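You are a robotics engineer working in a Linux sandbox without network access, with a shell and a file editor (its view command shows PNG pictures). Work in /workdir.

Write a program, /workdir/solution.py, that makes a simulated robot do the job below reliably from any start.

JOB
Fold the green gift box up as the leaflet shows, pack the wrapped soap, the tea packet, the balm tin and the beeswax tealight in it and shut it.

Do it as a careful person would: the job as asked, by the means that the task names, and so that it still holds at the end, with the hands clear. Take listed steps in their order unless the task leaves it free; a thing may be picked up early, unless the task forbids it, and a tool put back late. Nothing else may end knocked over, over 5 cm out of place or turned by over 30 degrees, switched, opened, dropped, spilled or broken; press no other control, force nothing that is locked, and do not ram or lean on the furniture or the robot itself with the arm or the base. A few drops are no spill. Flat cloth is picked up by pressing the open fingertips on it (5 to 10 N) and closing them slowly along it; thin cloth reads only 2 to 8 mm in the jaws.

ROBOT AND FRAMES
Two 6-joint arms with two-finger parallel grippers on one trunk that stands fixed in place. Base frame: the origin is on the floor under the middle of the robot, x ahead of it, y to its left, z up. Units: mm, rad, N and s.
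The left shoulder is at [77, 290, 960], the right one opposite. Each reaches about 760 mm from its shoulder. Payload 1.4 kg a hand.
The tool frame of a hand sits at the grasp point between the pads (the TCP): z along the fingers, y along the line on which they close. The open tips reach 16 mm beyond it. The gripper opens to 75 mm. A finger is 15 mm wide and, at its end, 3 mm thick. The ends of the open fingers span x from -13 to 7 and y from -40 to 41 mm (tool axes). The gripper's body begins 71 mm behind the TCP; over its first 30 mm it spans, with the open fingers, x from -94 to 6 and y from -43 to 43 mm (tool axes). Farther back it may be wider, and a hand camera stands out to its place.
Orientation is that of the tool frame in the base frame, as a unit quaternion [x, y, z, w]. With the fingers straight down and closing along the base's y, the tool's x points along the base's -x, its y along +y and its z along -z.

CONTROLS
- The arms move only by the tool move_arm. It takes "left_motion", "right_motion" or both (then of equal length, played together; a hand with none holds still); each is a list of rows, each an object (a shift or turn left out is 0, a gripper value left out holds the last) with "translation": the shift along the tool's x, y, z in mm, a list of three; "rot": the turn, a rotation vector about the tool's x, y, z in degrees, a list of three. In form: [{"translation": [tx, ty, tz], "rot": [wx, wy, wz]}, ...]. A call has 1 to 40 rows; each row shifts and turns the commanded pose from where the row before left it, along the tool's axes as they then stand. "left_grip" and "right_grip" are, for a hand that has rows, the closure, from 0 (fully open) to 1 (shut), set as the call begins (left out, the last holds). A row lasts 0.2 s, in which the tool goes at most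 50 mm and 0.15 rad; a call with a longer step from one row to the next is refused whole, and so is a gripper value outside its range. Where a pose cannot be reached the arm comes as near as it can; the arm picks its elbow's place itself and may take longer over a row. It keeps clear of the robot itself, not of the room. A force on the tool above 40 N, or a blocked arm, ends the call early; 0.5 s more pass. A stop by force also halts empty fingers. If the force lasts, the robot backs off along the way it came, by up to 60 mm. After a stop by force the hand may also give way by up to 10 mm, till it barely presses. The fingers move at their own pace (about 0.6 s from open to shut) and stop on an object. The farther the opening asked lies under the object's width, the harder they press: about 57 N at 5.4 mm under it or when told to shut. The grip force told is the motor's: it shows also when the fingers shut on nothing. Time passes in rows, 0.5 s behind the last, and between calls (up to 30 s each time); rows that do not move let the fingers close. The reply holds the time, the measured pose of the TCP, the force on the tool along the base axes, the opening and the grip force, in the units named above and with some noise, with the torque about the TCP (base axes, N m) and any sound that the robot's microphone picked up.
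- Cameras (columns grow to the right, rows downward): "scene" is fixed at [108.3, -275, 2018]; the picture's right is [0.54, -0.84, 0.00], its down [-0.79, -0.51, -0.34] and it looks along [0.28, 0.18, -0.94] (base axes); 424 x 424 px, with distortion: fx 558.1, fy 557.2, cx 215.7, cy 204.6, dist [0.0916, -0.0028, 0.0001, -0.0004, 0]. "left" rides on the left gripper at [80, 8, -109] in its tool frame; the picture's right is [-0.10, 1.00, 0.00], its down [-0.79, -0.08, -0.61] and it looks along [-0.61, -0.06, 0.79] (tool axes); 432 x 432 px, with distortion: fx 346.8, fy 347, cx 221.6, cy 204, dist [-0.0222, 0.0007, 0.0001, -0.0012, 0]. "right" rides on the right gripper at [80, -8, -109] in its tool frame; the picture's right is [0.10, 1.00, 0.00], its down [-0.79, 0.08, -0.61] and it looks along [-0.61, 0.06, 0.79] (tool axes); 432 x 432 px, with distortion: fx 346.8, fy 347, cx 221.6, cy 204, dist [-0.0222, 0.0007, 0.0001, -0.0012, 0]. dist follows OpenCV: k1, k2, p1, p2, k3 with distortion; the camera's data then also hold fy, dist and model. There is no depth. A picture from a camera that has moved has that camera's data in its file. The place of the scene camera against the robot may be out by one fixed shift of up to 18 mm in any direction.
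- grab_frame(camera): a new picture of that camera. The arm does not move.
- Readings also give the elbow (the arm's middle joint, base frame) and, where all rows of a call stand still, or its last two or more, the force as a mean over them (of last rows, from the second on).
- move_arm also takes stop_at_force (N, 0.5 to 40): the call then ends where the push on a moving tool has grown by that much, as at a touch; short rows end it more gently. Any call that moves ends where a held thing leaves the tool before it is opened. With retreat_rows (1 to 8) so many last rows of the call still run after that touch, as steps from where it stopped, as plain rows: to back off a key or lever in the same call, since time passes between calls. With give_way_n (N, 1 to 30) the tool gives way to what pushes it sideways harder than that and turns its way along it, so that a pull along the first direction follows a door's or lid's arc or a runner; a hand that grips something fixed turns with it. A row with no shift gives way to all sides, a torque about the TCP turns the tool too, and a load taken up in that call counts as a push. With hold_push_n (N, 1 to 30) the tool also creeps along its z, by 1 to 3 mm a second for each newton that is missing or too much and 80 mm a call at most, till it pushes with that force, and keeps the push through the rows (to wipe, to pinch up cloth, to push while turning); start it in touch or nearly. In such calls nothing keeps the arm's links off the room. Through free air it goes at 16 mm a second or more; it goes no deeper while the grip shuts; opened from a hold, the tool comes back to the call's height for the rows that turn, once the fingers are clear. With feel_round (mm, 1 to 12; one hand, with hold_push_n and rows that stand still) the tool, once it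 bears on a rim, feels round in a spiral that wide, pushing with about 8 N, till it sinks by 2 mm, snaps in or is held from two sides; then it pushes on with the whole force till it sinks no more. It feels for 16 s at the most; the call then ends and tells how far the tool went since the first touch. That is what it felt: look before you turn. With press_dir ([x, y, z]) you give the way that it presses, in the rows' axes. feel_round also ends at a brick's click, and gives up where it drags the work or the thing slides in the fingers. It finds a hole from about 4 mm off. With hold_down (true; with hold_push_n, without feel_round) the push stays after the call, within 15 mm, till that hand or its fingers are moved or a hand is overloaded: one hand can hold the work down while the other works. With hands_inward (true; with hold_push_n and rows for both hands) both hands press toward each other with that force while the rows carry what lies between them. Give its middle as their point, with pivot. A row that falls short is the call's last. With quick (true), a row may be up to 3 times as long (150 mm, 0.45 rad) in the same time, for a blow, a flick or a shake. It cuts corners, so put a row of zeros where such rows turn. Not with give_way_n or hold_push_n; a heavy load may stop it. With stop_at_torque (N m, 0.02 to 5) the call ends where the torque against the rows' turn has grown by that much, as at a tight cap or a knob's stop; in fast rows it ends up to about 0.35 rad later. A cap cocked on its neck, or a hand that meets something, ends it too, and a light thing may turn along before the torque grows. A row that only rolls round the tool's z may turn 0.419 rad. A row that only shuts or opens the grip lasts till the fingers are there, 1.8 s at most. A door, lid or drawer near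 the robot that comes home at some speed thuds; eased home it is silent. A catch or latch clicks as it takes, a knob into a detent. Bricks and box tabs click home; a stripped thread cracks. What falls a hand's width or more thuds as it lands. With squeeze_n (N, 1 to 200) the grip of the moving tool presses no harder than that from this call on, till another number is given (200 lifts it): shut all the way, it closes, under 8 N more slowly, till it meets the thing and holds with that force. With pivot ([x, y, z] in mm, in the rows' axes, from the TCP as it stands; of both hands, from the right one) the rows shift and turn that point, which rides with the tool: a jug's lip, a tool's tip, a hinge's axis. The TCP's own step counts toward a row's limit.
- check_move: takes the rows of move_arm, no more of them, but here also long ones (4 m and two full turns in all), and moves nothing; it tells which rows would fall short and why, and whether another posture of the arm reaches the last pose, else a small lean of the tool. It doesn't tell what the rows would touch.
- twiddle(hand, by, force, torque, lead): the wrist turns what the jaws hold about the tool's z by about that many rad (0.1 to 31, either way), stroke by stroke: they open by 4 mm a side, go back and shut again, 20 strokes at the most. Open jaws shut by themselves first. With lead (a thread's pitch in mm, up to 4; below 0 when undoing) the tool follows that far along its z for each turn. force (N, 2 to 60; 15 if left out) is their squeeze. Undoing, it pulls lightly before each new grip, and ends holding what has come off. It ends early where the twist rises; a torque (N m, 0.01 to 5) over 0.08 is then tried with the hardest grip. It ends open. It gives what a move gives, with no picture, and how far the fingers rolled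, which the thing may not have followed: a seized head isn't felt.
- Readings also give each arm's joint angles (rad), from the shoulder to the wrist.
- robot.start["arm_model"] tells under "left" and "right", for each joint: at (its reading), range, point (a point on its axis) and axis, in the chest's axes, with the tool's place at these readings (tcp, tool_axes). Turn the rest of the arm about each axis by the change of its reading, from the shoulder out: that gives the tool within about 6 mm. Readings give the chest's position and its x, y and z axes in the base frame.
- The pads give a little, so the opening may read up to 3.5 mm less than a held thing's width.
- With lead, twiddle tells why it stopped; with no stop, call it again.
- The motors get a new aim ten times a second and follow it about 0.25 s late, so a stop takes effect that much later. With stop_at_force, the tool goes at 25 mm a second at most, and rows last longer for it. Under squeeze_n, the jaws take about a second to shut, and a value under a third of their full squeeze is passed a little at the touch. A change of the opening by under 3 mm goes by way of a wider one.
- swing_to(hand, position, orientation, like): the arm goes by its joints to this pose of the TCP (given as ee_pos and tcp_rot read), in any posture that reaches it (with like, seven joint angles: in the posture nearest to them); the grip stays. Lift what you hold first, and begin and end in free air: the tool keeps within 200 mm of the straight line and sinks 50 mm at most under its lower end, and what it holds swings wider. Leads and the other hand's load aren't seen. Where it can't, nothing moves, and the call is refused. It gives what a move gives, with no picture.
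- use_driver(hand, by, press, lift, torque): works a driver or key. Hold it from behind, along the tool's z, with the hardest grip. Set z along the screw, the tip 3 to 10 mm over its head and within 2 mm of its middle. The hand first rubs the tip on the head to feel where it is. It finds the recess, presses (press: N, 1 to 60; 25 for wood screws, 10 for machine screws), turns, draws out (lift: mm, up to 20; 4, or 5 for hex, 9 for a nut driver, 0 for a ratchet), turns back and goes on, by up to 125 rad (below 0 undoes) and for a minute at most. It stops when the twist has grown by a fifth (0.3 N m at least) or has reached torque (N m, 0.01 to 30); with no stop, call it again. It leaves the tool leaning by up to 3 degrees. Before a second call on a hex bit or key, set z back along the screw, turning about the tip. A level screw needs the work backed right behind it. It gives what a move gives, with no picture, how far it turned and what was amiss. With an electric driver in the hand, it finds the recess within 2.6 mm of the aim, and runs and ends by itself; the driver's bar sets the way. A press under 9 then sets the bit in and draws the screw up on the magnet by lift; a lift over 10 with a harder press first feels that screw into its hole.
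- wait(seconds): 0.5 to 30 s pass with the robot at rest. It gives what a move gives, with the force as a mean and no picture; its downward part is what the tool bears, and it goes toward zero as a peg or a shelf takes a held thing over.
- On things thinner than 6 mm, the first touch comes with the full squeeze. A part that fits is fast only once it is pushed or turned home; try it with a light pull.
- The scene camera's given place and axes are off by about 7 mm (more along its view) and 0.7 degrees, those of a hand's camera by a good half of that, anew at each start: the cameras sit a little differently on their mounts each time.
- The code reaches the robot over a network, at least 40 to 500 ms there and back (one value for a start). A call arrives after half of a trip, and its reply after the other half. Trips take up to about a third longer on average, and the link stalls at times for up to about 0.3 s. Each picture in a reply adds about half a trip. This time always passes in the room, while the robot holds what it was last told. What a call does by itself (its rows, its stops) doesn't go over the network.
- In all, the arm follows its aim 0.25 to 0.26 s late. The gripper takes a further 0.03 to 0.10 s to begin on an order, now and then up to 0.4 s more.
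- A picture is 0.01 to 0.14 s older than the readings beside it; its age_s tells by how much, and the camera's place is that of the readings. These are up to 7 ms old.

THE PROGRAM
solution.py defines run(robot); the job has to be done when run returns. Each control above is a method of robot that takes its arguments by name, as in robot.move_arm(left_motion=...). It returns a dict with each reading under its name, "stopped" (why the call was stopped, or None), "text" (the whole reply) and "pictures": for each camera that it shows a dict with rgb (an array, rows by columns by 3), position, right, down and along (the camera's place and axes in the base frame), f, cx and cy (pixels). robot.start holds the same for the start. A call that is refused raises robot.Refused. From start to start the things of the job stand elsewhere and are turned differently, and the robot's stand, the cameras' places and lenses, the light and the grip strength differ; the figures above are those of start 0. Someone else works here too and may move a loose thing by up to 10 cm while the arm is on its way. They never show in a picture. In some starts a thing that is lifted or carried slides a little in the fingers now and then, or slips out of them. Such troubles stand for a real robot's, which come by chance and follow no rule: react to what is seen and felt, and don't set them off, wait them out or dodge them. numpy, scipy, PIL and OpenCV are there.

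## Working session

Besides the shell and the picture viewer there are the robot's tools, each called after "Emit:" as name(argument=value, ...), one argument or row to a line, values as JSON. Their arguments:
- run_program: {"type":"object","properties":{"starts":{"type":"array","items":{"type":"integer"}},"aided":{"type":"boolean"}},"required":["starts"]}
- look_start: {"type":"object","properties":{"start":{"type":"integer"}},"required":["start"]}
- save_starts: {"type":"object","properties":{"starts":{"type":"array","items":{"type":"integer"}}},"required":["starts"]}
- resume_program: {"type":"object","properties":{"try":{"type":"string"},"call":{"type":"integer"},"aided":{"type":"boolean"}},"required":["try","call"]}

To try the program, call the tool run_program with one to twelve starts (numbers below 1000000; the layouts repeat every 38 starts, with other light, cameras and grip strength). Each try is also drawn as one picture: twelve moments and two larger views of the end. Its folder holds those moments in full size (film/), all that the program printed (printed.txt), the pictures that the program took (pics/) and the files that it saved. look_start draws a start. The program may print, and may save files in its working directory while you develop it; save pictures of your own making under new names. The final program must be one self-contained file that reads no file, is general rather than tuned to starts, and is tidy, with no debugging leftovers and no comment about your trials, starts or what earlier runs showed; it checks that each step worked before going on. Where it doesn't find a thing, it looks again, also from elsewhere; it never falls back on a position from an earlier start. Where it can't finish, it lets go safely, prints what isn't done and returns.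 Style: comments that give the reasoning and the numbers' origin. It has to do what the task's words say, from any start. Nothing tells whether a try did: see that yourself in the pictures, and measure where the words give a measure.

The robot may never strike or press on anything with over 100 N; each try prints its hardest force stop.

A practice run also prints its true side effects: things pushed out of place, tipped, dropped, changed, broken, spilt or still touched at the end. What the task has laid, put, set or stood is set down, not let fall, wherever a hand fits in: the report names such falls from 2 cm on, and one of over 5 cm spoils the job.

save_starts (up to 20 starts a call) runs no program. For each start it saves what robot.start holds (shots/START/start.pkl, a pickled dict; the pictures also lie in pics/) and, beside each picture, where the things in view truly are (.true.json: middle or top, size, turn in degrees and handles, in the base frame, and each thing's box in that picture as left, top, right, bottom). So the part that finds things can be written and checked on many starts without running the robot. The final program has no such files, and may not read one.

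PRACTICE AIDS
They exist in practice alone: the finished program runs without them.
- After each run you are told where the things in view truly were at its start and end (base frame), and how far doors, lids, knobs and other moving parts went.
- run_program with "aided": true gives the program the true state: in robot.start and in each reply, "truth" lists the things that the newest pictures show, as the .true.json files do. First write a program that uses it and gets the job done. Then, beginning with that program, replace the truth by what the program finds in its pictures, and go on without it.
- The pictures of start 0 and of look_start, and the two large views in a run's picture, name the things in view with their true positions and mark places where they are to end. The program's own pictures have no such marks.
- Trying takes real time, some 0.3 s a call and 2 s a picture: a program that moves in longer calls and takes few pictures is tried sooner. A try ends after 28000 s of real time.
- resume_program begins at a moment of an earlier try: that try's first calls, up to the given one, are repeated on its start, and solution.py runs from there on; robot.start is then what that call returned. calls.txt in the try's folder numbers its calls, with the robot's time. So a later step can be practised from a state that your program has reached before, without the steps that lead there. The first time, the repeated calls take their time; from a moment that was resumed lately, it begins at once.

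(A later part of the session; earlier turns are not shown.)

```bash
cd /workdir; cat dev/skills.py
```

```text
from scipy.optimize import brentq
LEN={'side':49.6,'wing':42,'flap':41.5,'top':55.3,'fron':50.5}
def bend(B,name): return B.ang[name]+(B.ang['inner'] if name=='top' else 0)
def straddle(u,sg,lean,tilt):
    """tool pointing down and closing along u; lean turns it about u, tilt lifts the finger on the +u side"""
    return rotv(np.cross(u,EZ)*tilt*D)@rotv(u*lean*D)@np.column_stack([np.cross(sg*u,-EZ),sg*u,-EZ])
def corner(R): return -5*np.clip(R[2,0]/0.1,-1,1)
def spots(name): return {'side':(0,-35,35),'wing':(0,-15,15),'flap':(0,-35,35),'top':(0,),'fron':(0,)}[name[:4]]
class Bridge:
    def __init__(s,b,name,hands=HANDS,top=28):
        s.b,s.name,s.top=b,name,top;s.L=LEN[name[:4]];c,s.u,_=b.box.crease(name);s.k=np.cross(s.u,EZ)
        s.op=75 if s.L>45 else 70;s.d=s.op+1.5-s.L*np.cos(bend(b.box,name)*D)-(4.5 if s.L>45 else 6.5);best=[];cloud=b.box.cloud([name])
        opts=[(e,sg,lean) for e in spots(name) for sg in(1,-1) for lean in(0,15,-15,25,-25,35,-35)];table=[]
        for e,s.sg,s.lean in opts: s.H=c+s.k*e;s.H[2]=TABLE;table.append([s.W(0),s.W(top,o=62),s.W(0,50)])
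        for h in hands:
            T=Poses(b.arm[h],table,70);m=T.margin(cloud);N=T.most(-EZ)[:,:2].min(1)
            best+=[(min(x,15)-abs(o[2])*.1-abs(o[0])*.05+min(n,24)*1.5,x,n,h,o) for x,n,o in zip(m,N,opts)]
        _,m,n,s.h,(e,s.sg,s.lean)=max(best);s.H=c+s.k*e;s.H[2]=TABLE;s.A=b.arm[s.h];print('bridge',name,s.h,'margin %.0f N %.0f'%(m,n),e,s.sg,s.lean)
    def W(s,tilt,z=0,F=None,o=None):
        R=straddle(s.u,s.sg,s.lean,tilt)
        return tipat(s.H-s.u*s.d+EZ*(3+z),R,[corner(straddle(s.u,s.sg,s.lean,0)),-s.sg*((o or s.op)/2+1.5),16],None if F is None else -EZ*F)
    def r(s,tag):
        b,A=s.b,s.A;p,R=A.pose();f=[p+R@[s.W(0,0,1)[3][0],k*s.sg*A.op/2,16]-s.H for k in(-1,1)]
        s.M=(A.M+np.cross(p-s.H-f[0],A.F)/1000)@s.k
        print('  %d %s in %.0f/%.0f out %.0f/%.0f tilt %.1f op %.1f M %.2f'%(b.n,tag,f[0]@s.u,f[0][2],f[1]@s.u,f[1][2],np.arcsin(s.sg*R[2,1])/D,A.op,s.M),b.angs(*(('front','top','inner') if s.name in('top','front') else (s.name,))))
    def tilt(s,t,sq=None,g=None,o=None,N=None,rate=3):
        o0,N0=s.o,s.N;s.o=o or s.A.op;s.N=N or N0;n=int(max(3,abs(t-s.t)/rate))
        s.b.play(s.h,[s.W(s.t+(t-s.t)*k,0,N0+(s.N-N0)*k,o0+(s.o-o0)*k) for k in np.arange(1,n+1)/n],g,**({'squeeze_n':sq} if sq else {}));s.t=t
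    def run(s,N=24):
        b,h,W,A=s.b,s.h,s.W,s.A;s.N=N;s.t=t0=-np.arcsin(3/s.op)/D-0.3;s.o=s.op;g=1-s.op/75
        if b.room(h,[A.rough(*W(t,z))[0] for t,z in((0,0),(35,0),(0,60))],s.op,None,b.arm[OTHER[h]].now())<15: b.travel(OTHER[h])
        b.travel(h,*W(t0,50),g=g);b.grab(h);b.go(h,*W(t0,8),step=12);b.settle(h,W(t0,6))
        b.play(h,[W(t0,z) for z in(4,2,0,-2,-3)]+[W(t0,0,N*f) for f in(.25,.5,.75,1,1)]);s.r('down')
        for k in range(4):
            if s.M<0.6: break
            s.tilt(s.t+0.5);s.r('rock')
        t0=s.t;ok=False
        for i,top in enumerate((s.top-6,s.top,s.top,s.top)):
            s.tilt(t0,13,1,o=A.op-6,N=24);s.tilt(t0);s.r('squeezed');s.tilt(top);s.r('tilted');ok=A.op>s.L-6
            s.o=A.op;s.tilt(top,200,g,o=s.op)
            if not ok or i==3: break
            s.tilt(t0,rate=4,N=20);p,R=A.pose();e=p+R@W(t0,0,1)[3]-(s.H-s.u*s.d);e[2]=0;s.H=s.H+e*.7
        b.play(h,[W(s.t,0,s.N*f) for f in(.6,.3,0)]+[W(s.t,z) for z in(10,30,50,70)]);A.bias[:]=0
        return ok
def press(b,h,t,R,N=20):
    A=b.arm[h];off=[corner(R),0,16];W=lambda z,F=None:tipat(t+EZ*z,R,off,F)
    if b.room(h,[A.rough(*W(z))[0] for z in(0,50)],0,None,b.arm[OTHER[h]].now())<10: b.travel(OTHER[h])
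    b.travel(h,*W(50),g=1);N=min(N,A.most(*W(0),-EZ));b.play(h,[W(z) for z in(38,26,16,10,6,3,0,-2)])
    while not b.play(h,[W(0,-EZ*N*f) for f in(.2,.4,.6,.8,1)]): N*=.8
    A.held=W,N;print('  hold %.0f'%N,A.F)
def unpress(b,h):
    W,N=b.arm[h].held;b.arm[h].held=None;b.play(h,[W(0,-EZ*N*f) for f in(.6,.3,0)]+[W(z) for z in(10,30,50,70)])
def hold_points(B,name):
    if name[:4]=='wing': P=[(18,x*(1 if name[4]=='+' else -1),y) for x in(-32,) for y in(140,165,195,225)]
    elif name=='flap': P=[(18,x,y) for x in(-25,0,25) for y in(148,160)]
    elif name[:4]=='side': P=[(18,x,y) for x in(-45,0,45) for y in(-50,0,50)]+[(23,0,95),(23,0,-95)]
    elif name=='top': P=[(15,0,0),(15,0,25),(18,0,95),(20,0,140)]
    elif name=='front': P=[(max(15,750/(69-y)),x,y) for x in(-35,0,35) for y in(-10,5,20)]
    elif name=='roll': P=[(14,0,30),(18,0,95),(19,0,110)]
    elif B.ang['front']>80: return [(10,B.at(x,-65,53)) for x in(-50,0,50)]+[(10,B.at(x,-20,3)) for x in(-40,40)]
    else: P=[(10,0,y) for y in(10,95,-95,170,220)]
    return [(n,B.at(x,y,3)) for n,x,y in P]
YIELD={'side':170,'wing':150,'flap':200,'top':220,'fron':230}
def overfold(b,name,end=146):
    B=b.box;L=LEN[name[:4]];c,u,_=B.crease(name);k=np.cross(u,EZ);t0=bend(B,name);r=L-11;V=YIELD[name[:4]]/L;H=max(6.5,V/.7+1)
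    kin=('front','top','inner') if name in('top','front') else (name,)
    def tip(th,dep):
        if th<=90: return np.array([L*np.cos(th*D)+1,L*np.sin(th*D)-dep])
        return r*np.array([np.cos((th-2.5)*D),np.sin((th-2.5)*D)])
    def W(v,o,F=None):
        e,sg,lean,tilt=o;R=straddle(u,sg,lean,tilt)
        return tipat(c+k*e+u*v[0]+EZ*v[1],R,[corner(straddle(u,sg,lean,0)),-sg*2,16],F)
    dep=min(11,L*np.sin(t0*D)-1);pre=tip(t0,dep)+[14,1];ths=[t0,max(t0,60),min(100,end),end]
    work=[(abs(lean)*.1+abs(e)*.04+abs(tilt+5)*.2,[W(pre+[0,50],o),W(pre,o)]+[W(tip(t,dep),o) for t in ths[1:]],o) for e in spots(name) for sg in(1,-1) for lean in(0,15,-15,30,-30) for tilt in((-20,-10,-3,6) if t0>7 else (-10,-3,4,10)) for o in[(e,sg,lean,tilt)]]
    def aside(o,ts):
        w=c+k*o[0]+u*L-ts;return 60*np.maximum(0,np.abs(w@k)/(w@u)-.12)
    h,o,t,R=pair(b,work,0,hold_points(B,name),B.cloud(kin),np.vstack([B.bent({name:t}).cloud() for t in ths]),aside);A=b.arm[h]
    def where():
        p,R=A.pose();v=p+R@W(pre,o,EZ)[3]-c;return np.array([v@u,v[2]])
    def say(tag): print('  %d'%b.n,tag,'tip',where(),b.angs(*kin),b.T().get('green gift box',{}).get('centre'))
    w=c+k*o[0]+u*L-t;u2=u+k*(w@k)/(w@u)
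    rad=lambda th:u2*np.cos(th*D)+EZ*np.sin(th*D);tan=lambda th:rad(th+90)
    press(b,OTHER[h],t,R);b.travel(h,*W(pre+[0,50],o),g=1);b.grab(h);b.go(h,*W(pre+[0,4],o),step=12);b.settle(h,W(pre+[0,3],o),2.5)
    if t0<7:
        top=55 if name=='top' else 40
        for attempt in range(3):
            b.play(h,[W([L+10,z],o) for z in(1,-1,-3)]+[W([L+x,-1.5],o,-EZ*4-u2*f) for x,f in((10,0),(7,1),(4,2),(1,2),(1,4),(1,H),(1,H))]);x=where()[0];say('edge')
            up=lambda th:W(tip(th,1.5)+[x-L-1,0],o,-rad(th)*H+tan(th)*V*min(1,th/12))
            b.play(h,[up(th) for th in np.arange(0,top+1,4.)]+[up(top)]);v=where()-[x-L-1,0];say('lift');ok=abs(np.linalg.norm(v)-L)<6
            b.play(h,[W(tip(top,1.5)+[x-L-1,0],o,tan(top)*V*f-rad(top)*H*f*f) for f in(.6,.3,0)]+[W(tip(top,1.5)+[dx,0],o) for dx in(10,22)]+b.line(h,*W([L+12,3],o),10,W(tip(top,1.5)+[22,0],o)))
            b.settle(h,W([L+12,2],o),2);say('back')
            if ok: break
        t0=13;dep=L*np.sin(t0*D)-1
    push=lambda th:W(tip(th,dep),o,tan(th)*V*min(1,(th-t0)/20)-rad(th)*4.5*np.clip((85-th)/45,0,1))
    th=t0;b.play(h,b.line(h,*W(tip(t0,dep),o),step=5)+[W(tip(t0,dep),o,-u*f) for f in(1.5,3,4.5,4.5)]);say('touch')
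    for goal in(40,65,100,130,end):
        if goal<=th or goal>end: continue
        b.play(h,[push(x) for x in np.linspace(th,goal,2+int((goal-th)/7))[1:]]);th=goal
        if th>70: b.settle(h,push(th),1.5 if th==end else 4,5 if th==end else 1)
        say('aim %s'%tip(th,dep))
    A.bias[:]=0;b.play(h,[W(tip(x,dep),o,tan(x)*V*max(0,1-(end-x)/50)) for x in np.arange(end-5,end-70,-10)]+[W(tip(end-70,dep)+[8,z],o) for z in(20,45)]);unpress(b,OTHER[h])
def ear_pose(B,name,al,o,z=0):
    """pinch on an ear that stands at al; o: camera side, lean in the ear's plane, lean of the side wall"""
    sg,lean,inw,first=o;side='side'+name[-1];sx=1 if name[-1]=='+' else -1;sy=-1 if name[0]=='f' else 1
    lim=np.degrees(np.arcsin(min(1,2.5/max(59*np.sin(max(al,0)*D),1))))
    R,t=B.bent({side:90+min(inw,lim),name:al}).frame(name)
    up=np.array([sx,0,0.]);out=np.array([0,sy,0.]);zt=-(up*np.cos(lean*D)+out*np.sin(lean*D))
    T=Rz(sx*sy*max(first-al,0)*D)@R@tool_R(zt,out*sg);p=t+R@(np.array([sx*116,sy*(65.7+(45 if sg>0 else 36)),1.5]))
    return tipat(p-T[:,2]*z,T)
def ear(b,name,end=150):
    B=b.box;side='side'+name[-1];a0=B.ang[name];als=np.linspace(a0,end,6)
    work=[(abs(ln)*.1+abs(inw+2)*.2+max(first-a0,0)*.1,[ear_pose(B,name,a0,o,50)]+[ear_pose(B,name,a,o) for a in als]+[ear_pose(B,name,85,o,50)],o) for sg in(1,-1) for ln in(0,12,24,36,-12,-24) for inw in(-2,) for first in(-30,10,25) for o in[(sg,ln,inw,first)]]
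    h,o,t,R=pair(b,work,20,hold_points(B,name),B.cloud([name]),np.vstack([B.bent({name:a}).cloud() for a in als]));A=b.arm[h];W=lambda a,z=0:ear_pose(B,name,a,o,z)
    press(b,OTHER[h],t,R);b.travel(h,*W(a0,50),g=.4);b.grab(h);b.settle(h,W(a0,35),3);b.go(h,*W(a0),step=10);b.settle(h,W(a0),2)
    b.play(h,[W(a0)]*4,1,squeeze_n=40);print('  %d pinched'%b.n,A.op,b.angs(name,side));al=a0
    for goal in(45,90,end):
        if goal<al+10: continue
        b.play(h,[W(a) for a in np.linspace(al,goal,2+int((goal-al)/6))[1:]]);al=goal;b.settle(h,W(al),3,2 if al==end else 1)
        print('  %d'%b.n,goal,(A.pose()[0]-W(al)[0])@B.R,'op',A.op,'M',A.M[2],b.angs(name,side))
    b.grab(h);A.bias[:]=0;b.play(h,[W(a) for a in np.arange(end-6,87,-6)]);b.play(h,[W(88)]*3+[W(88,z) for z in(10,25,45,60)],.7,squeeze_n=200);unpress(b,OTHER[h])
def drag(b,xy,yaw,N=8):
    B=b.box;dy=(yaw-B.yaw+180)%360-180;d=np.r_[xy,TABLE]-B.p;at=lambda k:Box(B.p+d*k,B.yaw+dy*k,B.ang)
    spot=lambda k,y:at(k).at(0,y,3)
    def W(h,k,o,z=0,F=None,lead=0):
        y,pit,roll=o;t=spot(k,y);w=t-b.arm[h].o;R=down(pit,np.arctan2(w[1],w[0])/D,roll);return tipat(t+EZ*z+lead,R,[corner(R),0,16],F)
    ys={1:(150,190,225),-1:(-95,-30,20) if B.ang['front']<5 else (-15,15)};best=(-99,)
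    for end in(1,-1):
        S=[]
        for h,e in zip(HANDS,(end,-end)):
            opts=[(y,pit,roll) for y in ys[e] for pit in(5,20,35,45) for roll in(0,45,-45,90,-90)]
            T=[Poses(b.arm[h],[[W(h,k,o),W(h,k,o,50)] for o in opts],0) for k in(0,.5,1)]
            m=np.min([t.margin(at(k).cloud()) for t,k in zip(T,(0,.5,1))],0);v=np.minimum(m,15)-[o[1]*.2+abs(o[2])*.01 for o in opts]
            S.append([(v[i],opts[i],[np.c_[t.c[i,0],t.r] for t in T]) for i in np.argsort(-v)[:20]])
        for v0,o0,c0 in S[0]:
            for v1,o1,c1 in S[1]:
                if min(v0,v1)>best[0]: best=max(best,(min(v0,v1,min(map(gap,c0,c1))-45),o0,o1))
    print('drag',best)
    if best[0]<-15: raise Trouble('no way to drag')
    O=dict(zip(HANDS,best[1:]));lead={h:np.zeros(3) for h in HANDS}
    for h in HANDS:
        if b.room(h,[b.arm[h].rough(*W(h,0,O[h],60))[0]],0,None,b.arm[OTHER[h]].now())<10: b.travel(OTHER[h])
        b.travel(h,*W(h,0,O[h],60),g=1)
    def both(steps):
        F=lambda h,k:unit(spot(k+.01,O[h][0])-spot(k,O[h][0])+1e-6)*N*.5
        b.playq({h:[b.arm[h].target(*W(h,k,O[h],z,F(h,k)*pull-EZ*N*f,lead[h]*pull)) for k,z,f,pull in steps] for h in HANDS})
    def miss(h,k):
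        p,R=b.arm[h].pose();return (spot(k,O[h][0])-p-R@W(h,k,O[h],0,EZ)[3])*[1,1,0]
    both([(0,z,0,0) for z in(46,34,22,14,8,4,1,-2)]+[(0,0,f,0) for f in(.4,.8,1)]);e0={h:miss(h,0) for h in HANDS}
    n=int(max(np.linalg.norm(spot(1,o[0])-spot(0,o[0])) for o in O.values())/6)+2;ks=np.arange(n+1)/n
    for part in [ks[i:i+10] for i in range(0,n+1,10)]+[[1,1,1]]*3:
        both([(k,0,1,1) for k in part]);err={h:miss(h,part[-1])-e0[h] for h in HANDS};print('  drag',err)
        if part[-1]==1 and max(np.linalg.norm(e) for e in err.values())<6: break
        for h in HANDS: lead[h]=np.clip(lead[h]+err[h]*.7,-30,30)
    both([(1,0,f,f*f) for f in(.7,.4,.1)]+[(1,z,0,0) for z in(10,30,50,70)]);B.place(xy,yaw)
def roll_in(b):
    B=b.box;c,u,_=B.crease('front');t0=B.ang['front'];L=50.5
    def W(v,o,lean=33,op=75,F=None):
        sg,ln=o;R=straddle(u,sg,ln,-lean)
        return tipat(c+u*v[0]+EZ*v[1],R,[corner(straddle(u,sg,ln,0)),sg*op/2,16],F)
    z0=L*np.sin(t0*D)-8
    def tip(th):
        z=z0+(38-z0)*(th-t0)/(90-t0);return np.array([z/np.tan(th*D)+1.5/np.sin(th*D),z])
    pre=tip(t0)+[24,0]
    work=[(abs(ln)*.1,[W(pre+[0,70],o),W(pre,o),W(tip(t0),o),W(tip(60),o),W(tip(90),o),W([2,12],o,0)],o) for sg in(1,-1) for ln in(0,15,-15,25,-25) for o in[(sg,ln)]]
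    h,o,t,R=pair(b,work,50,hold_points(B,'roll'),B.cloud(['front','top','inner']),B.cloud());A=b.arm[h]
    def say(tag):
        p,R=A.pose();f=[p+R@[0,k*o[0]*A.op/2,16]-c for k in(1,-1)];print('  %d %s O %.0f/%.0f I %.0f/%.0f op %.1f'%(b.n,tag,f[0]@u,f[0][2],f[1]@u,f[1][2],A.op),b.angs('front','top','inner','fear+','fear-','back'),[x for x in b.last['text'].split('\n') if 'sound' in x or 'hear' in x or 'click' in x])
    press(b,OTHER[h],t,R);b.travel(h,*W(pre+[0,70],o),g=0);b.grab(h);b.go(h,*W(pre,o),step=12);b.settle(h,W(pre,o),2.5);say('pre')
    push=lambda th:W(tip(th),o,F=(-u-EZ*(th-t0)/100)*6.5*(th-t0)/(90-t0))
    b.play(h,b.line(h,*W(tip(t0),o),step=5));th=t0;say('touch')
    for goal in(65,90):
        b.play(h,[push(x) for x in np.linspace(th,goal,2+int((goal-th)/7))[1:]]);th=goal
        if th>70: b.settle(h,push(th),2,3)
        say('up %d'%th)
    b.grab('scene');z0=tip(90)[1];op=36
    b.play(h,[W([1,z0],o,33,75+(op-75)*f,-u*6.5-EZ*2) for f in(.2,.55,.9,1,1)],1-op/75);say('narrowed')
    if A.op>op+4: raise Trouble('caught')
    def low():
        p,R=A.pose();return (p+R@[0,-o[0]*A.op/2,16]-c)[2]
    A.bias[:]=0;N=3;ln=33;z=low()
    for k in range(14):
        N=min(N+2.5,22);ln=max(0,ln-8);za=max(12,min(z0,z-12-op*np.sin(ln*D)))
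        b.play(h,[W([1,za],o,ln,op,-u*3-EZ*N)]*3);zn=low();say('down N %.0f'%N)
        if zn<z-4: N-=2.5
        z=zn
        if z<17: break
    else: raise Trouble('stuck')
    b.grab(h)
    A.bias[:]=0;b.play(h,[W([1.5,12],o,0,op+(9-op)*f) for f in(.15,.4,.65,.9,1,1,1)],1,squeeze_n=25);say('squeezed');b.grab(h)
    b.play(h,[W([1.5,12],o,0,9)]*4,1,squeeze_n=200);say('hard')
    b.play(h,[W([1.5+8*f,12],o,0,9+16*f) for f in(.5,1,1)],1-25/75);say('opened');b.play(h,[W([9.5,z],o,0,25) for z in(25,45,70,90)]);unpress(b,OTHER[h])

def plane(B,name):
    c,u,_=B.crease(name);return c,u,np.cross(u,EZ)
def raise_lid(b):
    """the flap, pinched, takes the lid up and round the back crease"""
    B=b.box;G=dict(B.ang);kin=('back','lid','flap','wing+','wing-');c,u,k=plane(B,'back')
    def bent(f,top=128):
        back=G['back']+(88-G['back'])*f;lid=G['lid']+(18-G['lid'])*min(1,3*f);return {'back':back,'lid':lid,'flap':min(G['flap'],top-back-lid)}
    def W(f,o,z=0,F=None):
        sg,lean,top,e=o;R,t=B.bent(bent(f,top)).frame('flap');T=R@tool_R([np.sin(lean*D),-np.cos(lean*D),0],[sg,0,0])
        return tipat(t+R@[e,276,1.5]-T[:,2]*z,T,[0,0,0],F)
    fs=[0,.3,.65,1];work=[(abs(lean)*.05-(top-120)*.3+abs(e)*.05,[W(0,o,50)]+[W(f,o) for f in fs]+[W(.55,o,50)],o) for sg in(1,-1) for lean in(0,15,-15,30,-30,45,-45) for top in(120,112,104) for e in(0,-25,25) for o in[(sg,lean,top,e)]]
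    h,o,t,R=pair(b,work,25,[((8*138+250)/(69+y)*1.5,B.at(x,y,3)) for x in(-25,0,25) for y in(25,35,45)],B.cloud(kin),np.vstack([B.bent(bent(f)).cloud() for f in fs]),lambda o,ts:np.abs((ts-B.p)@B.R[:,0]-o[3])*.15);A=b.arm[h]
    def say(tag,f): print('  %d'%b.n,tag,'miss',(A.pose()[0]-W(f,o)[0])@B.R,'op',A.op,b.angs('back','lid','flap'),b.T().get('green gift box',{}).get('centre'))
    press(b,OTHER[h],t,R,24);b.travel(h,*W(0,o,50),g=.65);b.settle(h,W(0,o,35),3);b.go(h,*W(0,o),step=10);b.settle(h,W(0,o),3)
    b.play(h,[W(0,o)]*4,1,squeeze_n=200);say('pinched',0);f0=0
    def pull(f,T=9):
        out=unit(W(f,o)[0]-c);return W(f,o,0,out*T*min(1,6*f)+np.cross(k,out)*1.5*f)
    for f in(.25,.5,.75,1):
        b.play(h,[pull(x) for x in np.linspace(f0,f,7)[1:]]);f0=f;say('f',f)
    b.grab('scene');say('top',1)
    b.play(h,[pull(f,9*max(0,f-.7)/.3) for f in np.arange(.95,.54,-.05)]);b.play(h,[W(.55,o)]*3+[W(.55,o,z) for z in(12,28,45,65)],.65);unpress(b,OTHER[h])
def behind(B,o,v,lam,op=0,F=None):
    """hand leaning back by lam, the tip of its lower finger at v = (y, z) of the box"""
    sg,lean=o;u=B.R[:,1];return tipat(B.at(0,*v),straddle(u,sg,lean,-lam),[0,sg*op/2,16],F)
def side_view(B,name,y,**ang):
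    R,t=B.bent(ang).frame(name);return ((t+R@[0,y,-1]-B.p)@B.R)[1:]
LEANS=[(sg,lean) for sg in(1,-1) for lean in(0,15,-15,30,-30)]
def stand_back(b):
    """closed fingers lift the lid by its flap, go under it and push the back wall upright"""
    B=b.box;G=dict(B.ang);kin=('back','lid','flap','wing+','wing-');u=B.R[:,1];flat=G['back']+G['lid']<14
    G0={'back':10,'lid':8} if flat else G
    bent=lambda f:{'back':G0['back']+(93-G0['back'])*f,'lid':G0['lid']+(20-G0['lid'])*min(1,2*f)}
    lifted=lambda f:{'back':G['back']+(32-G['back'])*f,'lid':G['lid']+(20-G['lid'])*f}
    W=lambda f,o,out=0,F=None:behind(B,o,side_view(B,'lid',165-25*min(1,2*f),**bent(f))+[out,out*.1],62-10*f,0,F)
    E=lambda f,o,out=0,F=None:behind(B,o,side_view(B,'flap',256,**lifted(f))+[out,0],55,0,F)
    work=[(abs(o[1])*.1,[W(0,o,90),W(0,o),W(.5,o),W(1,o)]+([E(0,o,40),E(1,o)] if flat else []),o) for o in LEANS]
    h,o,t,R=pair(b,work,0,[(1100/(69+y),B.at(x,y,3)) for x in(-20,0,20) for y in(-20,-5,10)],B.cloud(kin),np.vstack([B.bent(bent(f)).cloud() for f in(0,.5,1)]));A=b.arm[h]
    def say(tag): print('  %d'%b.n,tag,'tip',(lambda p,R:((p+R@TIP-B.p)@B.R)[1:])(*A.pose()),b.angs('back','lid','flap','bear+','bear-'),b.T().get('green gift box',{}).get('centre'))
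    press(b,OTHER[h],t,R)
    if flat:
        w=E(0,o,45);b.travel(h,w[0]+EZ*50,w[1],g=1);b.go(h,*w,step=12);b.settle(h,E(0,o,40),2.5);b.go(h,*E(0,o),step=8);say('flap')
        def up(f):
            a=52*f*D;return E(f,o,0,-(u*np.cos(a)+EZ*np.sin(a))*3.5+(EZ*np.cos(a)-u*np.sin(a))*1.5*min(1,4*f))
        for fs in(np.linspace(0,.5,8),np.linspace(.5,1,7)):
            b.play(h,[up(f) for f in fs]);say('lift')
        b.play(h,[up(f) for f in(.85,.7,.55,.45)]+[E(.4,o,x) for x in(10,25,45)]);say('let go');b.go(h,*W(0,o,125),step=12)
    else:
        w=W(0,o,160);b.travel(h,w[0]+EZ*40,w[1],g=1);b.go(h,*w)
    b.grab('scene');say('behind');b.go(h,*W(0,o,70),step=12);b.play(h,[W(.25*k,o,70*(1-k)+30*k*(1-k)) for k in np.linspace(0,1,9)]);say('under');f0=.25
    push=lambda f:W(f,o,0,(EZ*(1-f)-u*(.3+f))*3)
    for f in(.5,.75,1):
        b.play(h,[push(x) for x in np.linspace(f0,f,5)[1:]]);f0=f;say('f')
    b.settle(h,push(1),3,2);say('up');A.bias[:]=0;b.play(h,[W(f,o) for f in(.85,.7,.55,.45)]+[W(.4,o,x) for x in(20,45,70,100)]);unpress(b,OTHER[h])
def shut(b):
    B=b.box;G=dict(B.ang);u=B.R[:,1];f2=lambda y,z:u*y+EZ*z
    def L(o,back,lid,r,lam,F=(0,0),N=0,out=0):
        sg,lean=o;v=side_view(B,'lid',118+r,back=back,lid=lid)+[out,out*.3]
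        return tipat(B.at(0,*v),straddle(u,sg,lean,-lam),[0,-sg*38.5,16],f2(*F))+(-u*N,np.array([0,sg*37.5,16]))
    def T(o,lid,Fz=3.5,N=0):
        """upper finger on the lid, lower one behind the back wall"""
        r=brentq(lambda r:np.linalg.norm(side_view(B,'lid',118+r,back=90,lid=lid)-[71,39])-76,40,90);v=side_view(B,'lid',118+r,back=90,lid=lid)-[71,39]
        return L(o,90,lid,r,np.arctan2(v[1],-v[0])/D,(0,-Fz),N)
    def Rh(o,y,z,tilt,F=(0,0)): return tipat(B.at(0,y,z),straddle(u,*o,tilt),[0,o[0]*3,16],f2(*F))
    best=(-99,)
    for h in HANDS:
        V=Poses(b.arm[h],[[L(o,G['back'],G['lid'],85,48,out=50),L(o,G['back'],G['lid'],85,48),L(o,90,15,85,48),T(o,63),T(o,76),T(o,90)] for o in LEANS],75);m=V.margin(None)
        U=Poses(b.arm[OTHER[h]],[[Rh(o,-55,58,4),Rh(o,-53,40,12),Rh(o,-71,45,35),Rh(o,-105,80,0)] for o in LEANS],0);n=U.margin(None);ball=lambda T,i,k:np.c_[T.c[i,k],T.r]
        best=max([best]+[(min(m[i],n[j],gap(ball(V,i,3),ball(U,j,0))-30,gap(ball(V,i,4),ball(U,j,1))-30,15)-abs(o[1])*.2-abs(p[1])*.2,h,o,p,m[i],n[j]) for i,o in enumerate(LEANS) for j,p in enumerate(LEANS)])
    print('shut',best);_,h,o,p=best[:4];r=OTHER[h];A,C=b.arm[h],b.arm[r]
    if DRY: raise Trouble(best)
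    def say(tag):
        f=lambda X,off:(lambda p,R:((p+R@off-B.p)@B.R)[1:])(*X.pose());x=b.T().get('green gift box',{}).get('centre')
        print('  %d'%b.n,tag,'upper',f(A,[0,-o[0]*(A.op/2+1),16]),'lower',f(A,[0,o[0]*A.op/2,16]),'tuck',f(C,[0,p[0]*3,16]),b.angs('back','lid','flap'),x and (x-B.p)@B.R,*[x for x in b.last['text'].split('\n') if 'heard' in x])
    def both(steps,**k): return b.playq({h:[A.target(*x) for x,_ in steps],r:[C.target(*y) for _,y in steps]},**k)
    b.travel(r,*Rh(p,-100,80,35)[:2],g=1);b.go(r,*Rh(p,-76,45,35)[:2],step=12);b.settle(r,Rh(p,-72,45,35),2);C.held=True
    w=L(o,G['back'],G['lid'],85,48,out=50);b.travel(h,w[0]+EZ*20,w[1],g=0);b.go(h,*w[:2]);b.go(h,*L(o,G['back'],G['lid'],85,48)[:2],step=12);say('touch')
    mix=lambda a,c,n:[np.array(a)+(np.array(c)-a)*k/n for k in range(1,n+1)]
    both([(L(o,bk,ld,85,48,(-1.5*f,-1.5*f)),Rh(p,-71,45,35,(f,0))) for bk,ld,f in mix((G['back'],G['lid'],0),(90,15,1),10)]);say('wall')
    both([(L(o,90,ld,rr,lam,(-2,-fz)),Rh(p,-71,45,35,(2,0))) for ld,rr,lam,fz in mix((15,85,48,2),(42,72,42,3.5),7)]);say('42');C.bias[:]=0
    both([(L(o,90,42,72,42,(-f,-3.5)),Rh(p,y,z,t)) for f,y,z,t in mix((1,-71,45,35),(0,-115,70,25),4)]);say('free')
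    both([(T(o,ld),Rh(p,-115,z,t)) for ld,z,t in mix((45,70,25),(63,80,0),6)]);say('63')
    edge=lambda ph:side_view(B,'flap',287.5,back=90,lid=63,flap=ph)-[0,12]
    e=edge(G['flap']);b.settle_all({h:T(o,63),r:Rh(p,e[0]-12,e[1],0)},2);say('before');b.grab(r);b.grab('scene')
    both([(T(o,63,3.5,F),Rh(p,e[0]-d,e[1],0,(F,0))) for d,F in((8,0),(4,0),(0,1),(0,2))]);say('touch')
    def tuck(ph):
        F=min(6,2+(ph-G['flap'])/7);return T(o,63,3,F),Rh(p,*edge(ph),4*(ph-G['flap'])/55,(F,0))
    for a,c in((G['flap'],78),(78,108)):
        both([tuck(ph) for ph in np.linspace(a,c,6)[1:]]);say('fold %s'%edge(c))
    b.settle_all(dict(zip((h,r),tuck(108))),2,3);say('settled');b.grab(r);e=edge(108)
    both([(T(o,ld,fz,5),Rh(p,y,z,t,(5,-1))) for ld,fz,y,z,t in mix((63,3,e[0],e[1],4),(75,7,-52,36,12),7)]);say('down')
    both([(T(o,ld,fz,N),Rh(p,y,z,12,(N,0))) for ld,fz,N,y,z in mix((75,9,5,-52,36),(82,13,2,-57,50),5)]);say('slip')
    both([(T(o,ld,13,N),Rh(p,y,z,12)) for ld,N,y,z in mix((82,2,-57,50),(86,0,-100,90),5)]);say('out')
    A.bias[:]=0;C.held=None;b.play(h,[T(o,90,N) for N in(12,14,16,16,16)]);say('shut');b.grab('scene');w=T(o,90)
    b.play(h,[T(o,90,N) for N in(10,5,0)]+[(w[0]+EZ*z+u*z/3,w[1]) for z in(5,12,25)]);say('lifted');b.play(h,[(w[0]+EZ*z+u*z/3,w[1]) for z in(45,70,100)]);say('clear')
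    b.take(b.robot.wait(seconds=10));b.grab('scene');say('later')
```

```bash
cd /workdir; cat dev/f1.py dev/s1.py dev/off.py dev/fit0.py; cat /tmp/t3.py; cat /tmp/fake.py; cat mont.py res.py
```

```text
def job(b):
    if not RESUME:
        b.box=Box([396,-121],9.1);b.travel("left");b.travel("right");drag(b,[400,-175],10)
    else:
        for h in HANDS: b.sync(h)
    b.know();G=b.box.ang
    def must(test,act):
        for k in range(2):
            if test(): return
            act();b.travel('left');b.travel('right');b.know()
        if not test(): raise Trouble('failed')
    if G['inner']<60:
        for n in('side+','side-'): must(lambda:G[n]>68,lambda:overfold(b,n))
        for n in('fear+','fear-','bear+','bear-'): must(lambda:G[n]>68,lambda:ear(b,n))
        must(lambda:bend(b.box,'top')>70,lambda:overfold(b,'top',155))
        must(lambda:G['front']>35,lambda:overfold(b,'front',90))
        roll_in(b);b.know()
    must(lambda:G['wing+']>9,lambda:Bridge(b,'wing+').run())
    must(lambda:G['wing+']>80,lambda:overfold(b,'wing+',158))
    must(lambda:G['wing-']>9,lambda:Bridge(b,'wing-').run())
    must(lambda:G['wing-']>80,lambda:overfold(b,'wing-',158))
    must(lambda:G['flap']>25,lambda:Bridge(b,'flap').run())
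    for n in('bear-','bear+'): must(lambda:G[n]>84,lambda:ear(b,n,165))
    must(lambda:G['back']>35,lambda:stand_back(b))
    shut(b);b.know()
def run(robot):
    b=Rig(robot,19)
    try: job(b)
    except Trouble as e: print('TROUBLE',e)
    finally: b.save()
def views(b,h,target,dists,tilts,azs):
    A=b.arm[h];mp,mR=b.mount[h];out=[]
    for dist in dists:
      for tilt in tilts:
        for az in (azs if tilt else azs[:1]):
            base=Rz(az*D)@Ry(np.pi-tilt*D)
            for roll in range(0,360,20):
                C=base@Rz(roll*D)@Rx(-9*D);R=C@mR.T;out.append((np.array(target)-base[:,2]*dist-R@mp,R,dist,tilt,az))
    return out
def goto_view(b,h,target,dists,tilts,azs,cost,floor):
    A=b.arm[h];V=views(b,h,target,dists,tilts,azs);T=Poses(A,[[v[:2]] for v in V],75);m=T.margin(None);c=T.c[:,0]
    low=(c[...,2]-T.r-np.where(c[...,0]+T.r>floor,1025,830)).min(-1);o=b.arm[OTHER[h]].now()
    g=np.array([gap(np.c_[x,T.r],o)-50 if ok else 0 for x,ok in zip(c,m>0)])
    v=np.minimum(np.minimum(np.minimum(m,low),g),12)*2-[cost(*x) for x in V];i=v.argmax()
    if min(m[i],low[i],g[i])<0: print('no view',h,target);return
    b.travel(h,*V[i][:2],g=0);b.grab(h);print(b.n,h,np.array(target),V[i][2:],'%.0f'%v[i])
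def run(robot):
    b=Rig(robot);b.mount={}
    try:
        for h in HANDS:
            c=Cam(robot.start['pictures'][h]);A=b.arm[h];b.mount[h]=(A.Rr.T@(c.p-A.pr),A.Rr.T@c.R)
        for h in HANDS: b.travel(h)
        box=None
        for h in HANDS:
            s=SIDE[h]
            for x,y in((560,200),(400,80),(380,360)):
                goto_view(b,h,[x,y*s-20,730],(450,480),(0,10,20,30),range(0,360,45),lambda p,R,d,t,a:t*.5+(d-450)*.05,480)
                box=b.T().get('green gift box',box)
        B=Box(box['centre'],box['yaw']);near=B.p[0]+60
        for h in HANDS[::-1]:
            A=b.arm[h];done=[]
            for k,(y,dist) in enumerate(((60,420),(-40,320),(170,320),(60,330),(0,280),(130,280))):
                def cost(p,R,d,t,a):
                    return (d-dist)*.08+max(0,t-35)*.4-min([np.linalg.norm(logR(R.T@x))/D for x in done]+[50])*.3
                goto_view(b,h,B.at(0,y,0),(dist,dist+70,dist+150,dist+250),(15,30,45,55),range(-120,121,30),cost,near+80);done.append(A.aim()[1])
            b.travel(h)
    except Trouble as e: print('TROUBLE',e)
    finally: b.log.insert(0,dict(n=0,tag='start',r={k:v for k,v in robot.start.items() if k!='pictures'},pics=robot.start['pictures']));b.save()
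import sys,json,glob,pickle,os
from PIL import Image
exec(open('/workdir/dev/kin.py').read());exec(open('/workdir/dev/cam.py').read())
np.set_printoptions(precision=2,suppress=True,linewidth=200)
def loadpic(f):
    d=json.load(open(f.replace('.png','.json')));d['rgb']=np.array(Image.open(f).convert('RGB'));return d
def topview(c,x0=100,x1=900,y0=-700,y1=600,res=2.,z=731):
    xs=np.arange(x1,x0,-res);ys=np.arange(y1,y0,-res)
    P=np.stack(np.broadcast_arrays(xs[:,None],ys[None,:],z),-1)
    uv=c.px(P).astype(np.float32)
    return cv2.remap(c.rgb,uv[...,0],uv[...,1],cv2.INTER_LINEAR)
def grid(ims,cols,out):
    h=max(i.shape[0] for i in ims);w=max(i.shape[1] for i in ims)
    W=np.zeros((h*((len(ims)+cols-1)//cols),w*cols,3),np.uint8)
    for k,i in enumerate(ims): W[(k//cols)*h:(k//cols)*h+i.shape[0],(k%cols)*w:(k%cols)*w+i.shape[1]]=i
    Image.fromarray(W).save(out)
def boxview(c,ctr,yaw,res=0.5,z=733,x=(-150,150),y=(-190,300)):
    ys=np.arange(y[0],y[1],res);xs=np.arange(x[0],x[1],res)
    P=np.stack(np.broadcast_arrays(xs[:,None],ys[None,:],0.),-1)@Rz(yaw).T+[ctr[0],ctr[1],z]
    uv=c.px(P).astype(np.float32)
    return cv2.remap(c.rgb,uv[...,0],uv[...,1],cv2.INTER_CUBIC)
def drawgrid(im,res=0.5,x=(-150,150),y=(-190,300),step=50):
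    im=im.copy()
    for v in range(-300,301,step):
        a=int((v-x[0])/res);b=int((v-y[0])/res)
        if 0<=a<im.shape[0]: im[a,::4]=255;cv2.putText(im,str(v),(0,a),0,0.4,(255,255,0))
        if 0<=b<im.shape[1]: im[::4,b]=255;cv2.putText(im,str(v),(b,10),0,0.4,(255,255,0))
    return im
def boxtruth(i):
    T={}
    for f in glob.glob(f'/workdir/shots/{i}/pics/*.true.json'):
        for t in json.load(open(f))['things']: T[t['name']]=t
    c=np.array(T['green gift box']['centre']);yaw=T['green gift box']['yaw']*D
    for n in('green gift box lid flap',):
        if n in T: d=np.array(T[n]['handles'][0])-c;yaw=np.arctan2(-d[0],d[1])
    return c,yaw
HALF=[(0,-173.3),(30.5,-173.3),(32,-176),(64,-176),(65.5,-173.3),(82.5,-173.3),(84.7,-126),(91,-125.2),(124.5,-125.2),(134.5,-104.5),(134.5,-67),(136,-66),(136,66),(134.5,67),(134.5,102.5),(125,122),(91,122),(92,128),(107,140),(118,157),(124,169.5),(124,224),(84.5,238.5),(84,246),(77.5,248),(67,287.5),(0,287.5)]
def outline_pts(half,step=4):
    poly=np.array(half+[(-x,y) for x,y in half[-2:0:-1]],float)
    P=[];N=[]
    for a,b in zip(poly,np.roll(poly,-1,0)):
        L=np.linalg.norm(b-a)
        if L<8: continue
        t=(b-a)/L;n=int(L//step)
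        for k in range(n):
            P.append(a+(b-a)*(k+.5)/n);N.append([t[1],-t[0]])
    for s in (1,-1):
        pass
    return np.c_[P,np.zeros(len(P))],np.c_[N,np.zeros(len(P))]
def greenness(rgb):
    f=rgb.astype(np.float32)
    return (f[...,1]-f[...,0])/(f[...,1]+f[...,0]+20)
def samp(im,uv):
    uv=uv.astype(np.float32)
    return cv2.remap(im,uv[...,0],uv[...,1],cv2.INTER_LINEAR,borderMode=cv2.BORDER_REPLICATE)
def fit_flat(c,Rb,pb,P,N,ranges=(40,30,20,12,8,5,4,3,3),dbg=None):
    """adjust box pose (Rb,pb) in the camera's nominal frame"""
    g=greenness(c.rgb);H,W=g.shape
    v=c.rgb.max(-1).astype(np.float32);sat=c.rgb.max(-1).astype(int)-c.rgb.min(-1)
    fing=cv2.dilate(cv2.morphologyEx(((sat<22)&(v<130)&(g<0.08)).astype(np.uint8),cv2.MORPH_OPEN,np.ones((7,7))),np.ones((5,5))).astype(np.float32)
    x=np.zeros(6)
    def X(x,P): return (P@Rb.T+pb-c.p)@rotv(x[3:]).T+c.p+x[:3]
    for rg in ranges:
        uv=c.px(X(x,P));n=c.px(X(x,P+N))-uv
        t=c.px(X(x,P+np.cross(N,[0,0,1])))-uv;t/=np.linalg.norm(t,axis=1)[:,None]
        m=np.c_[t[:,1],-t[:,0]];m*=np.sign((m*n).sum(1))[:,None]
        s=np.arange(-rg-2,rg+2.1,0.5)
        S=uv[:,None]+m[:,None]*s[None,:,None]
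        G=samp(g,S);dG=G[:,:-6]-G[:,6:];ss=s[3:-3]
        dG=dG*(G[:,:-6]>0.08)*(G[:,6:]<0.06)*(samp(fing,S)[:,6:]<0.1)
        dG*=((S>1)&(S<[W-2,H-2])).all(-1)[:,6:]&((S>1)&(S<[W-2,H-2])).all(-1)[:,:-6]
        k=(dG*np.exp(-0.5*(ss/rg)**2)).argmax(1);ar=np.arange(len(k));ok=dG[ar,k]>0.12
        w=np.maximum(dG-0.5*dG[ar,k][:,None],0)*(np.abs(ss[None]-ss[k][:,None])<2.1);off=(w*ss).sum(1)/(w.sum(1)+1e-9)
        tgt=uv+m*off[:,None]
        for it in range(4):
            f=lambda x:((c.px(X(x,P[ok]))-tgt[ok])*m[ok]).sum(1)
            r=f(x);eps=np.array([.1,.1,.1,1e-3,1e-3,1e-3]);J=np.column_stack([(f(x+np.eye(6)[i]*eps[i])-r)/eps[i] for i in range(6)])
            sg=max(0.6,rg/4);w=1/(1+(r/sg)**2)/sg**2/4
            Pi=np.diag(1/np.array([15,15,15,.06,.06,.06])**2)
            A=J.T@(J*w[:,None])+Pi;x-=np.linalg.solve(A,J.T@(w*r)+Pi@x)
    r=f(x);Rd=rotv(x[3:])
    # true camera pose if the box is where it was said to be
    c2=Cam.__new__(Cam);c2.__dict__.update(c.__dict__);c2.R=Rd.T@c.R;c2.p=c.p-Rd.T@x[:3]
    c2.obs=(P[ok][np.abs(r)<1.5]@Rb.T+pb,tgt[ok][np.abs(r)<1.5],m[ok][np.abs(r)<1.5])
    return c2,int((np.abs(r)<1.2).sum()),int(ok.sum()),np.linalg.inv(A)
import os;os.environ['OMP_NUM_THREADS']='1'
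s=open('/tmp/t2.py').read().split('if __name__')[0]
s=s.replace("q=r['q']+G('off')","q=r['q']+SAG*r['g']+BL*np.clip((r['q']-r['qc'])/(0.6*FR),-1,1)+G('off')").replace("'off':(6,.08)","'off':(6,[.01,.015,.015,.06,.04,.06])").replace("[5,5,5,.02,.02,.02]","[15,15,8,.012,.012,.012]")
exec(s)
SAG=np.array([0,.04,0,.3,.2,0])*D;BL=np.array([.24,.08,.05,.05,.08,.09])*D;FR=np.array([8,23,18,15,16,16])*1e-3
C={}
for key in out:
    r=run(key,['off','cam','box','base']);C[key]={k:v.round(5).tolist() for k,v in r.items()}
open('dev/cal0.py','w').write('CAL='+repr(C)+'\n')
# dry run: checks reach and clearances only
import sys,pickle,glob,json,time
import numpy as np
from scipy.spatial.transform import Rotation as Rot
src=open('/workdir/solution.py').read();G={};exec(src,G)
st=int(sys.argv[1]);d=pickle.load(open(f'/workdir/shots/{st}/start.pkl','rb'))
if G.get('RESUME'): d=pickle.load(open('/tmp/resume.pkl','rb'))
d['truth']=[];d['stopped']=None;d['text']=''
P={h:G['fk'](h,np.array(G['RESUME']['arms'][h][0]) if G.get('RESUME') else np.array(d[h+'_joint angles'])[G['JI']]) for h in('left','right')};N=[0];rig=[]
class R:
    start=d
    class Refused(Exception): pass
    def move_arm(s,**k):
        N[0]+=1;b=rig[0]
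        for h in P:
            if h+'_grip' in k: d[h+'_opening']=max(75*(1-k[h+'_grip']),60 if k.get('squeeze_n',200)<30 else 0)
            if h+'_motion' in k:
                q=b.arm[h].qd;qq=np.zeros(7);qq[G['JI']]=q;d[h+'_joint angles']=qq.tolist();p,Rm=G['fk'](h,q);d[h+'_ee_pos']=p.tolist();d[h+'_tcp_rot']=Rot.from_matrix(Rm).as_quat().tolist()
                for r in k[h+'_motion']: assert np.linalg.norm(r['translation'])<=50 and np.linalg.norm(r['rot'])*G['D']<=0.15
        return d
    def grab_frame(s,**k): return d
    def swing_to(s,**k): return d
    def wait(s,**k): return d
Rig=G['Rig'];i0=Rig.__init__
def init(s,*a,**k): i0(s,*a,**k);rig.append(s)
Rig.__init__=init;Rig.save=lambda s:None;Rig.know=lambda *a:None;Rig.settle_all=lambda *a,**k:None
def after(f,fn):
    g=G[f]
    def w(b,n=None,*a,**k):
        r=g(b,n,*a,**k) if n else g(b,*a,**k);fn(b.box.ang,n);return r
    G[f]=w
after('overfold',lambda a,n:a.update({n:47 if n=='front' else 86,**({'fear'+n[-1]:-20,'bear'+n[-1]:-20} if n[0]=='s' else {})}));after('ear',lambda a,n:a.update({n:88}))
exec(open('/workdir/dev/fakex.py').read())
t=time.time();G['run'](R());print('calls',N[0],'cpu %.0f'%(time.time()-t))
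import sys
from PIL import Image, ImageDraw
def mont(files,out,cols=3,scale=1.0,rot=0):
    ims=[]
    for f in files:
        im=Image.open(f).convert('RGB')
        if rot: im=im.rotate(rot)
        im=im.resize((int(im.width*scale),int(im.height*scale)),Image.LANCZOS)
        ImageDraw.Draw(im).text((3,3),'/'.join(f.split('/')[-1:]),fill=(255,255,0))
        ims.append(im)
    w=max(i.width for i in ims);h=max(i.height for i in ims)
    W=Image.new('RGB',(w*min(cols,len(ims)),h*((len(ims)+cols-1)//cols)))
    for k,i in enumerate(ims): W.paste(i,((k%cols)*w,(k//cols)*h))
    W.save(out)
if __name__=='__main__':
    mont(sys.argv[4:],sys.argv[1],int(sys.argv[2]),float(sys.argv[3]))
import sys,pickle
if len(sys.argv)<2: open('/workdir/dev/res.py','w').write('RESUME=None\n');sys.exit()
exec(open('/workdir/dev/kin.py').read());import cv2;exec(open('/workdir/dev/model.py').read())
L=pickle.load(open(f'/workdir/runs/{sys.argv[1]}/log.pkl','rb'));n=int(sys.argv[2])
i=[k for k,l in enumerate(L) if l['n']==n][0];l=L[i];p,yaw,ang=l['box']
for m in L[max(0,i-3):i+2]:
    if m['n']<=n or m['tag'].startswith('grab'):
        for t in m['r'].get('truth',[]):
            k=t['name'].replace('green gift box ','')
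            if k in TRUE: ang[TRUE[k]]=t['now']
            if t['name']=='green gift box': p,yaw=t['centre'],t['yaw']
ang.update(eval(sys.argv[3]) if len(sys.argv)>3 else {})
open('/workdir/dev/res.py','w').write('RESUME=%r\n'%dict(n=n,arms=l['arms'],box=(p,float(yaw),{k:float(v) for k,v in ang.items()})))
pickle.dump(l['r'],open('/tmp/resume.pkl','wb'));print(l['tag'],p,yaw,{k:round(v) for k,v in ang.items() if abs(v)>2})
```

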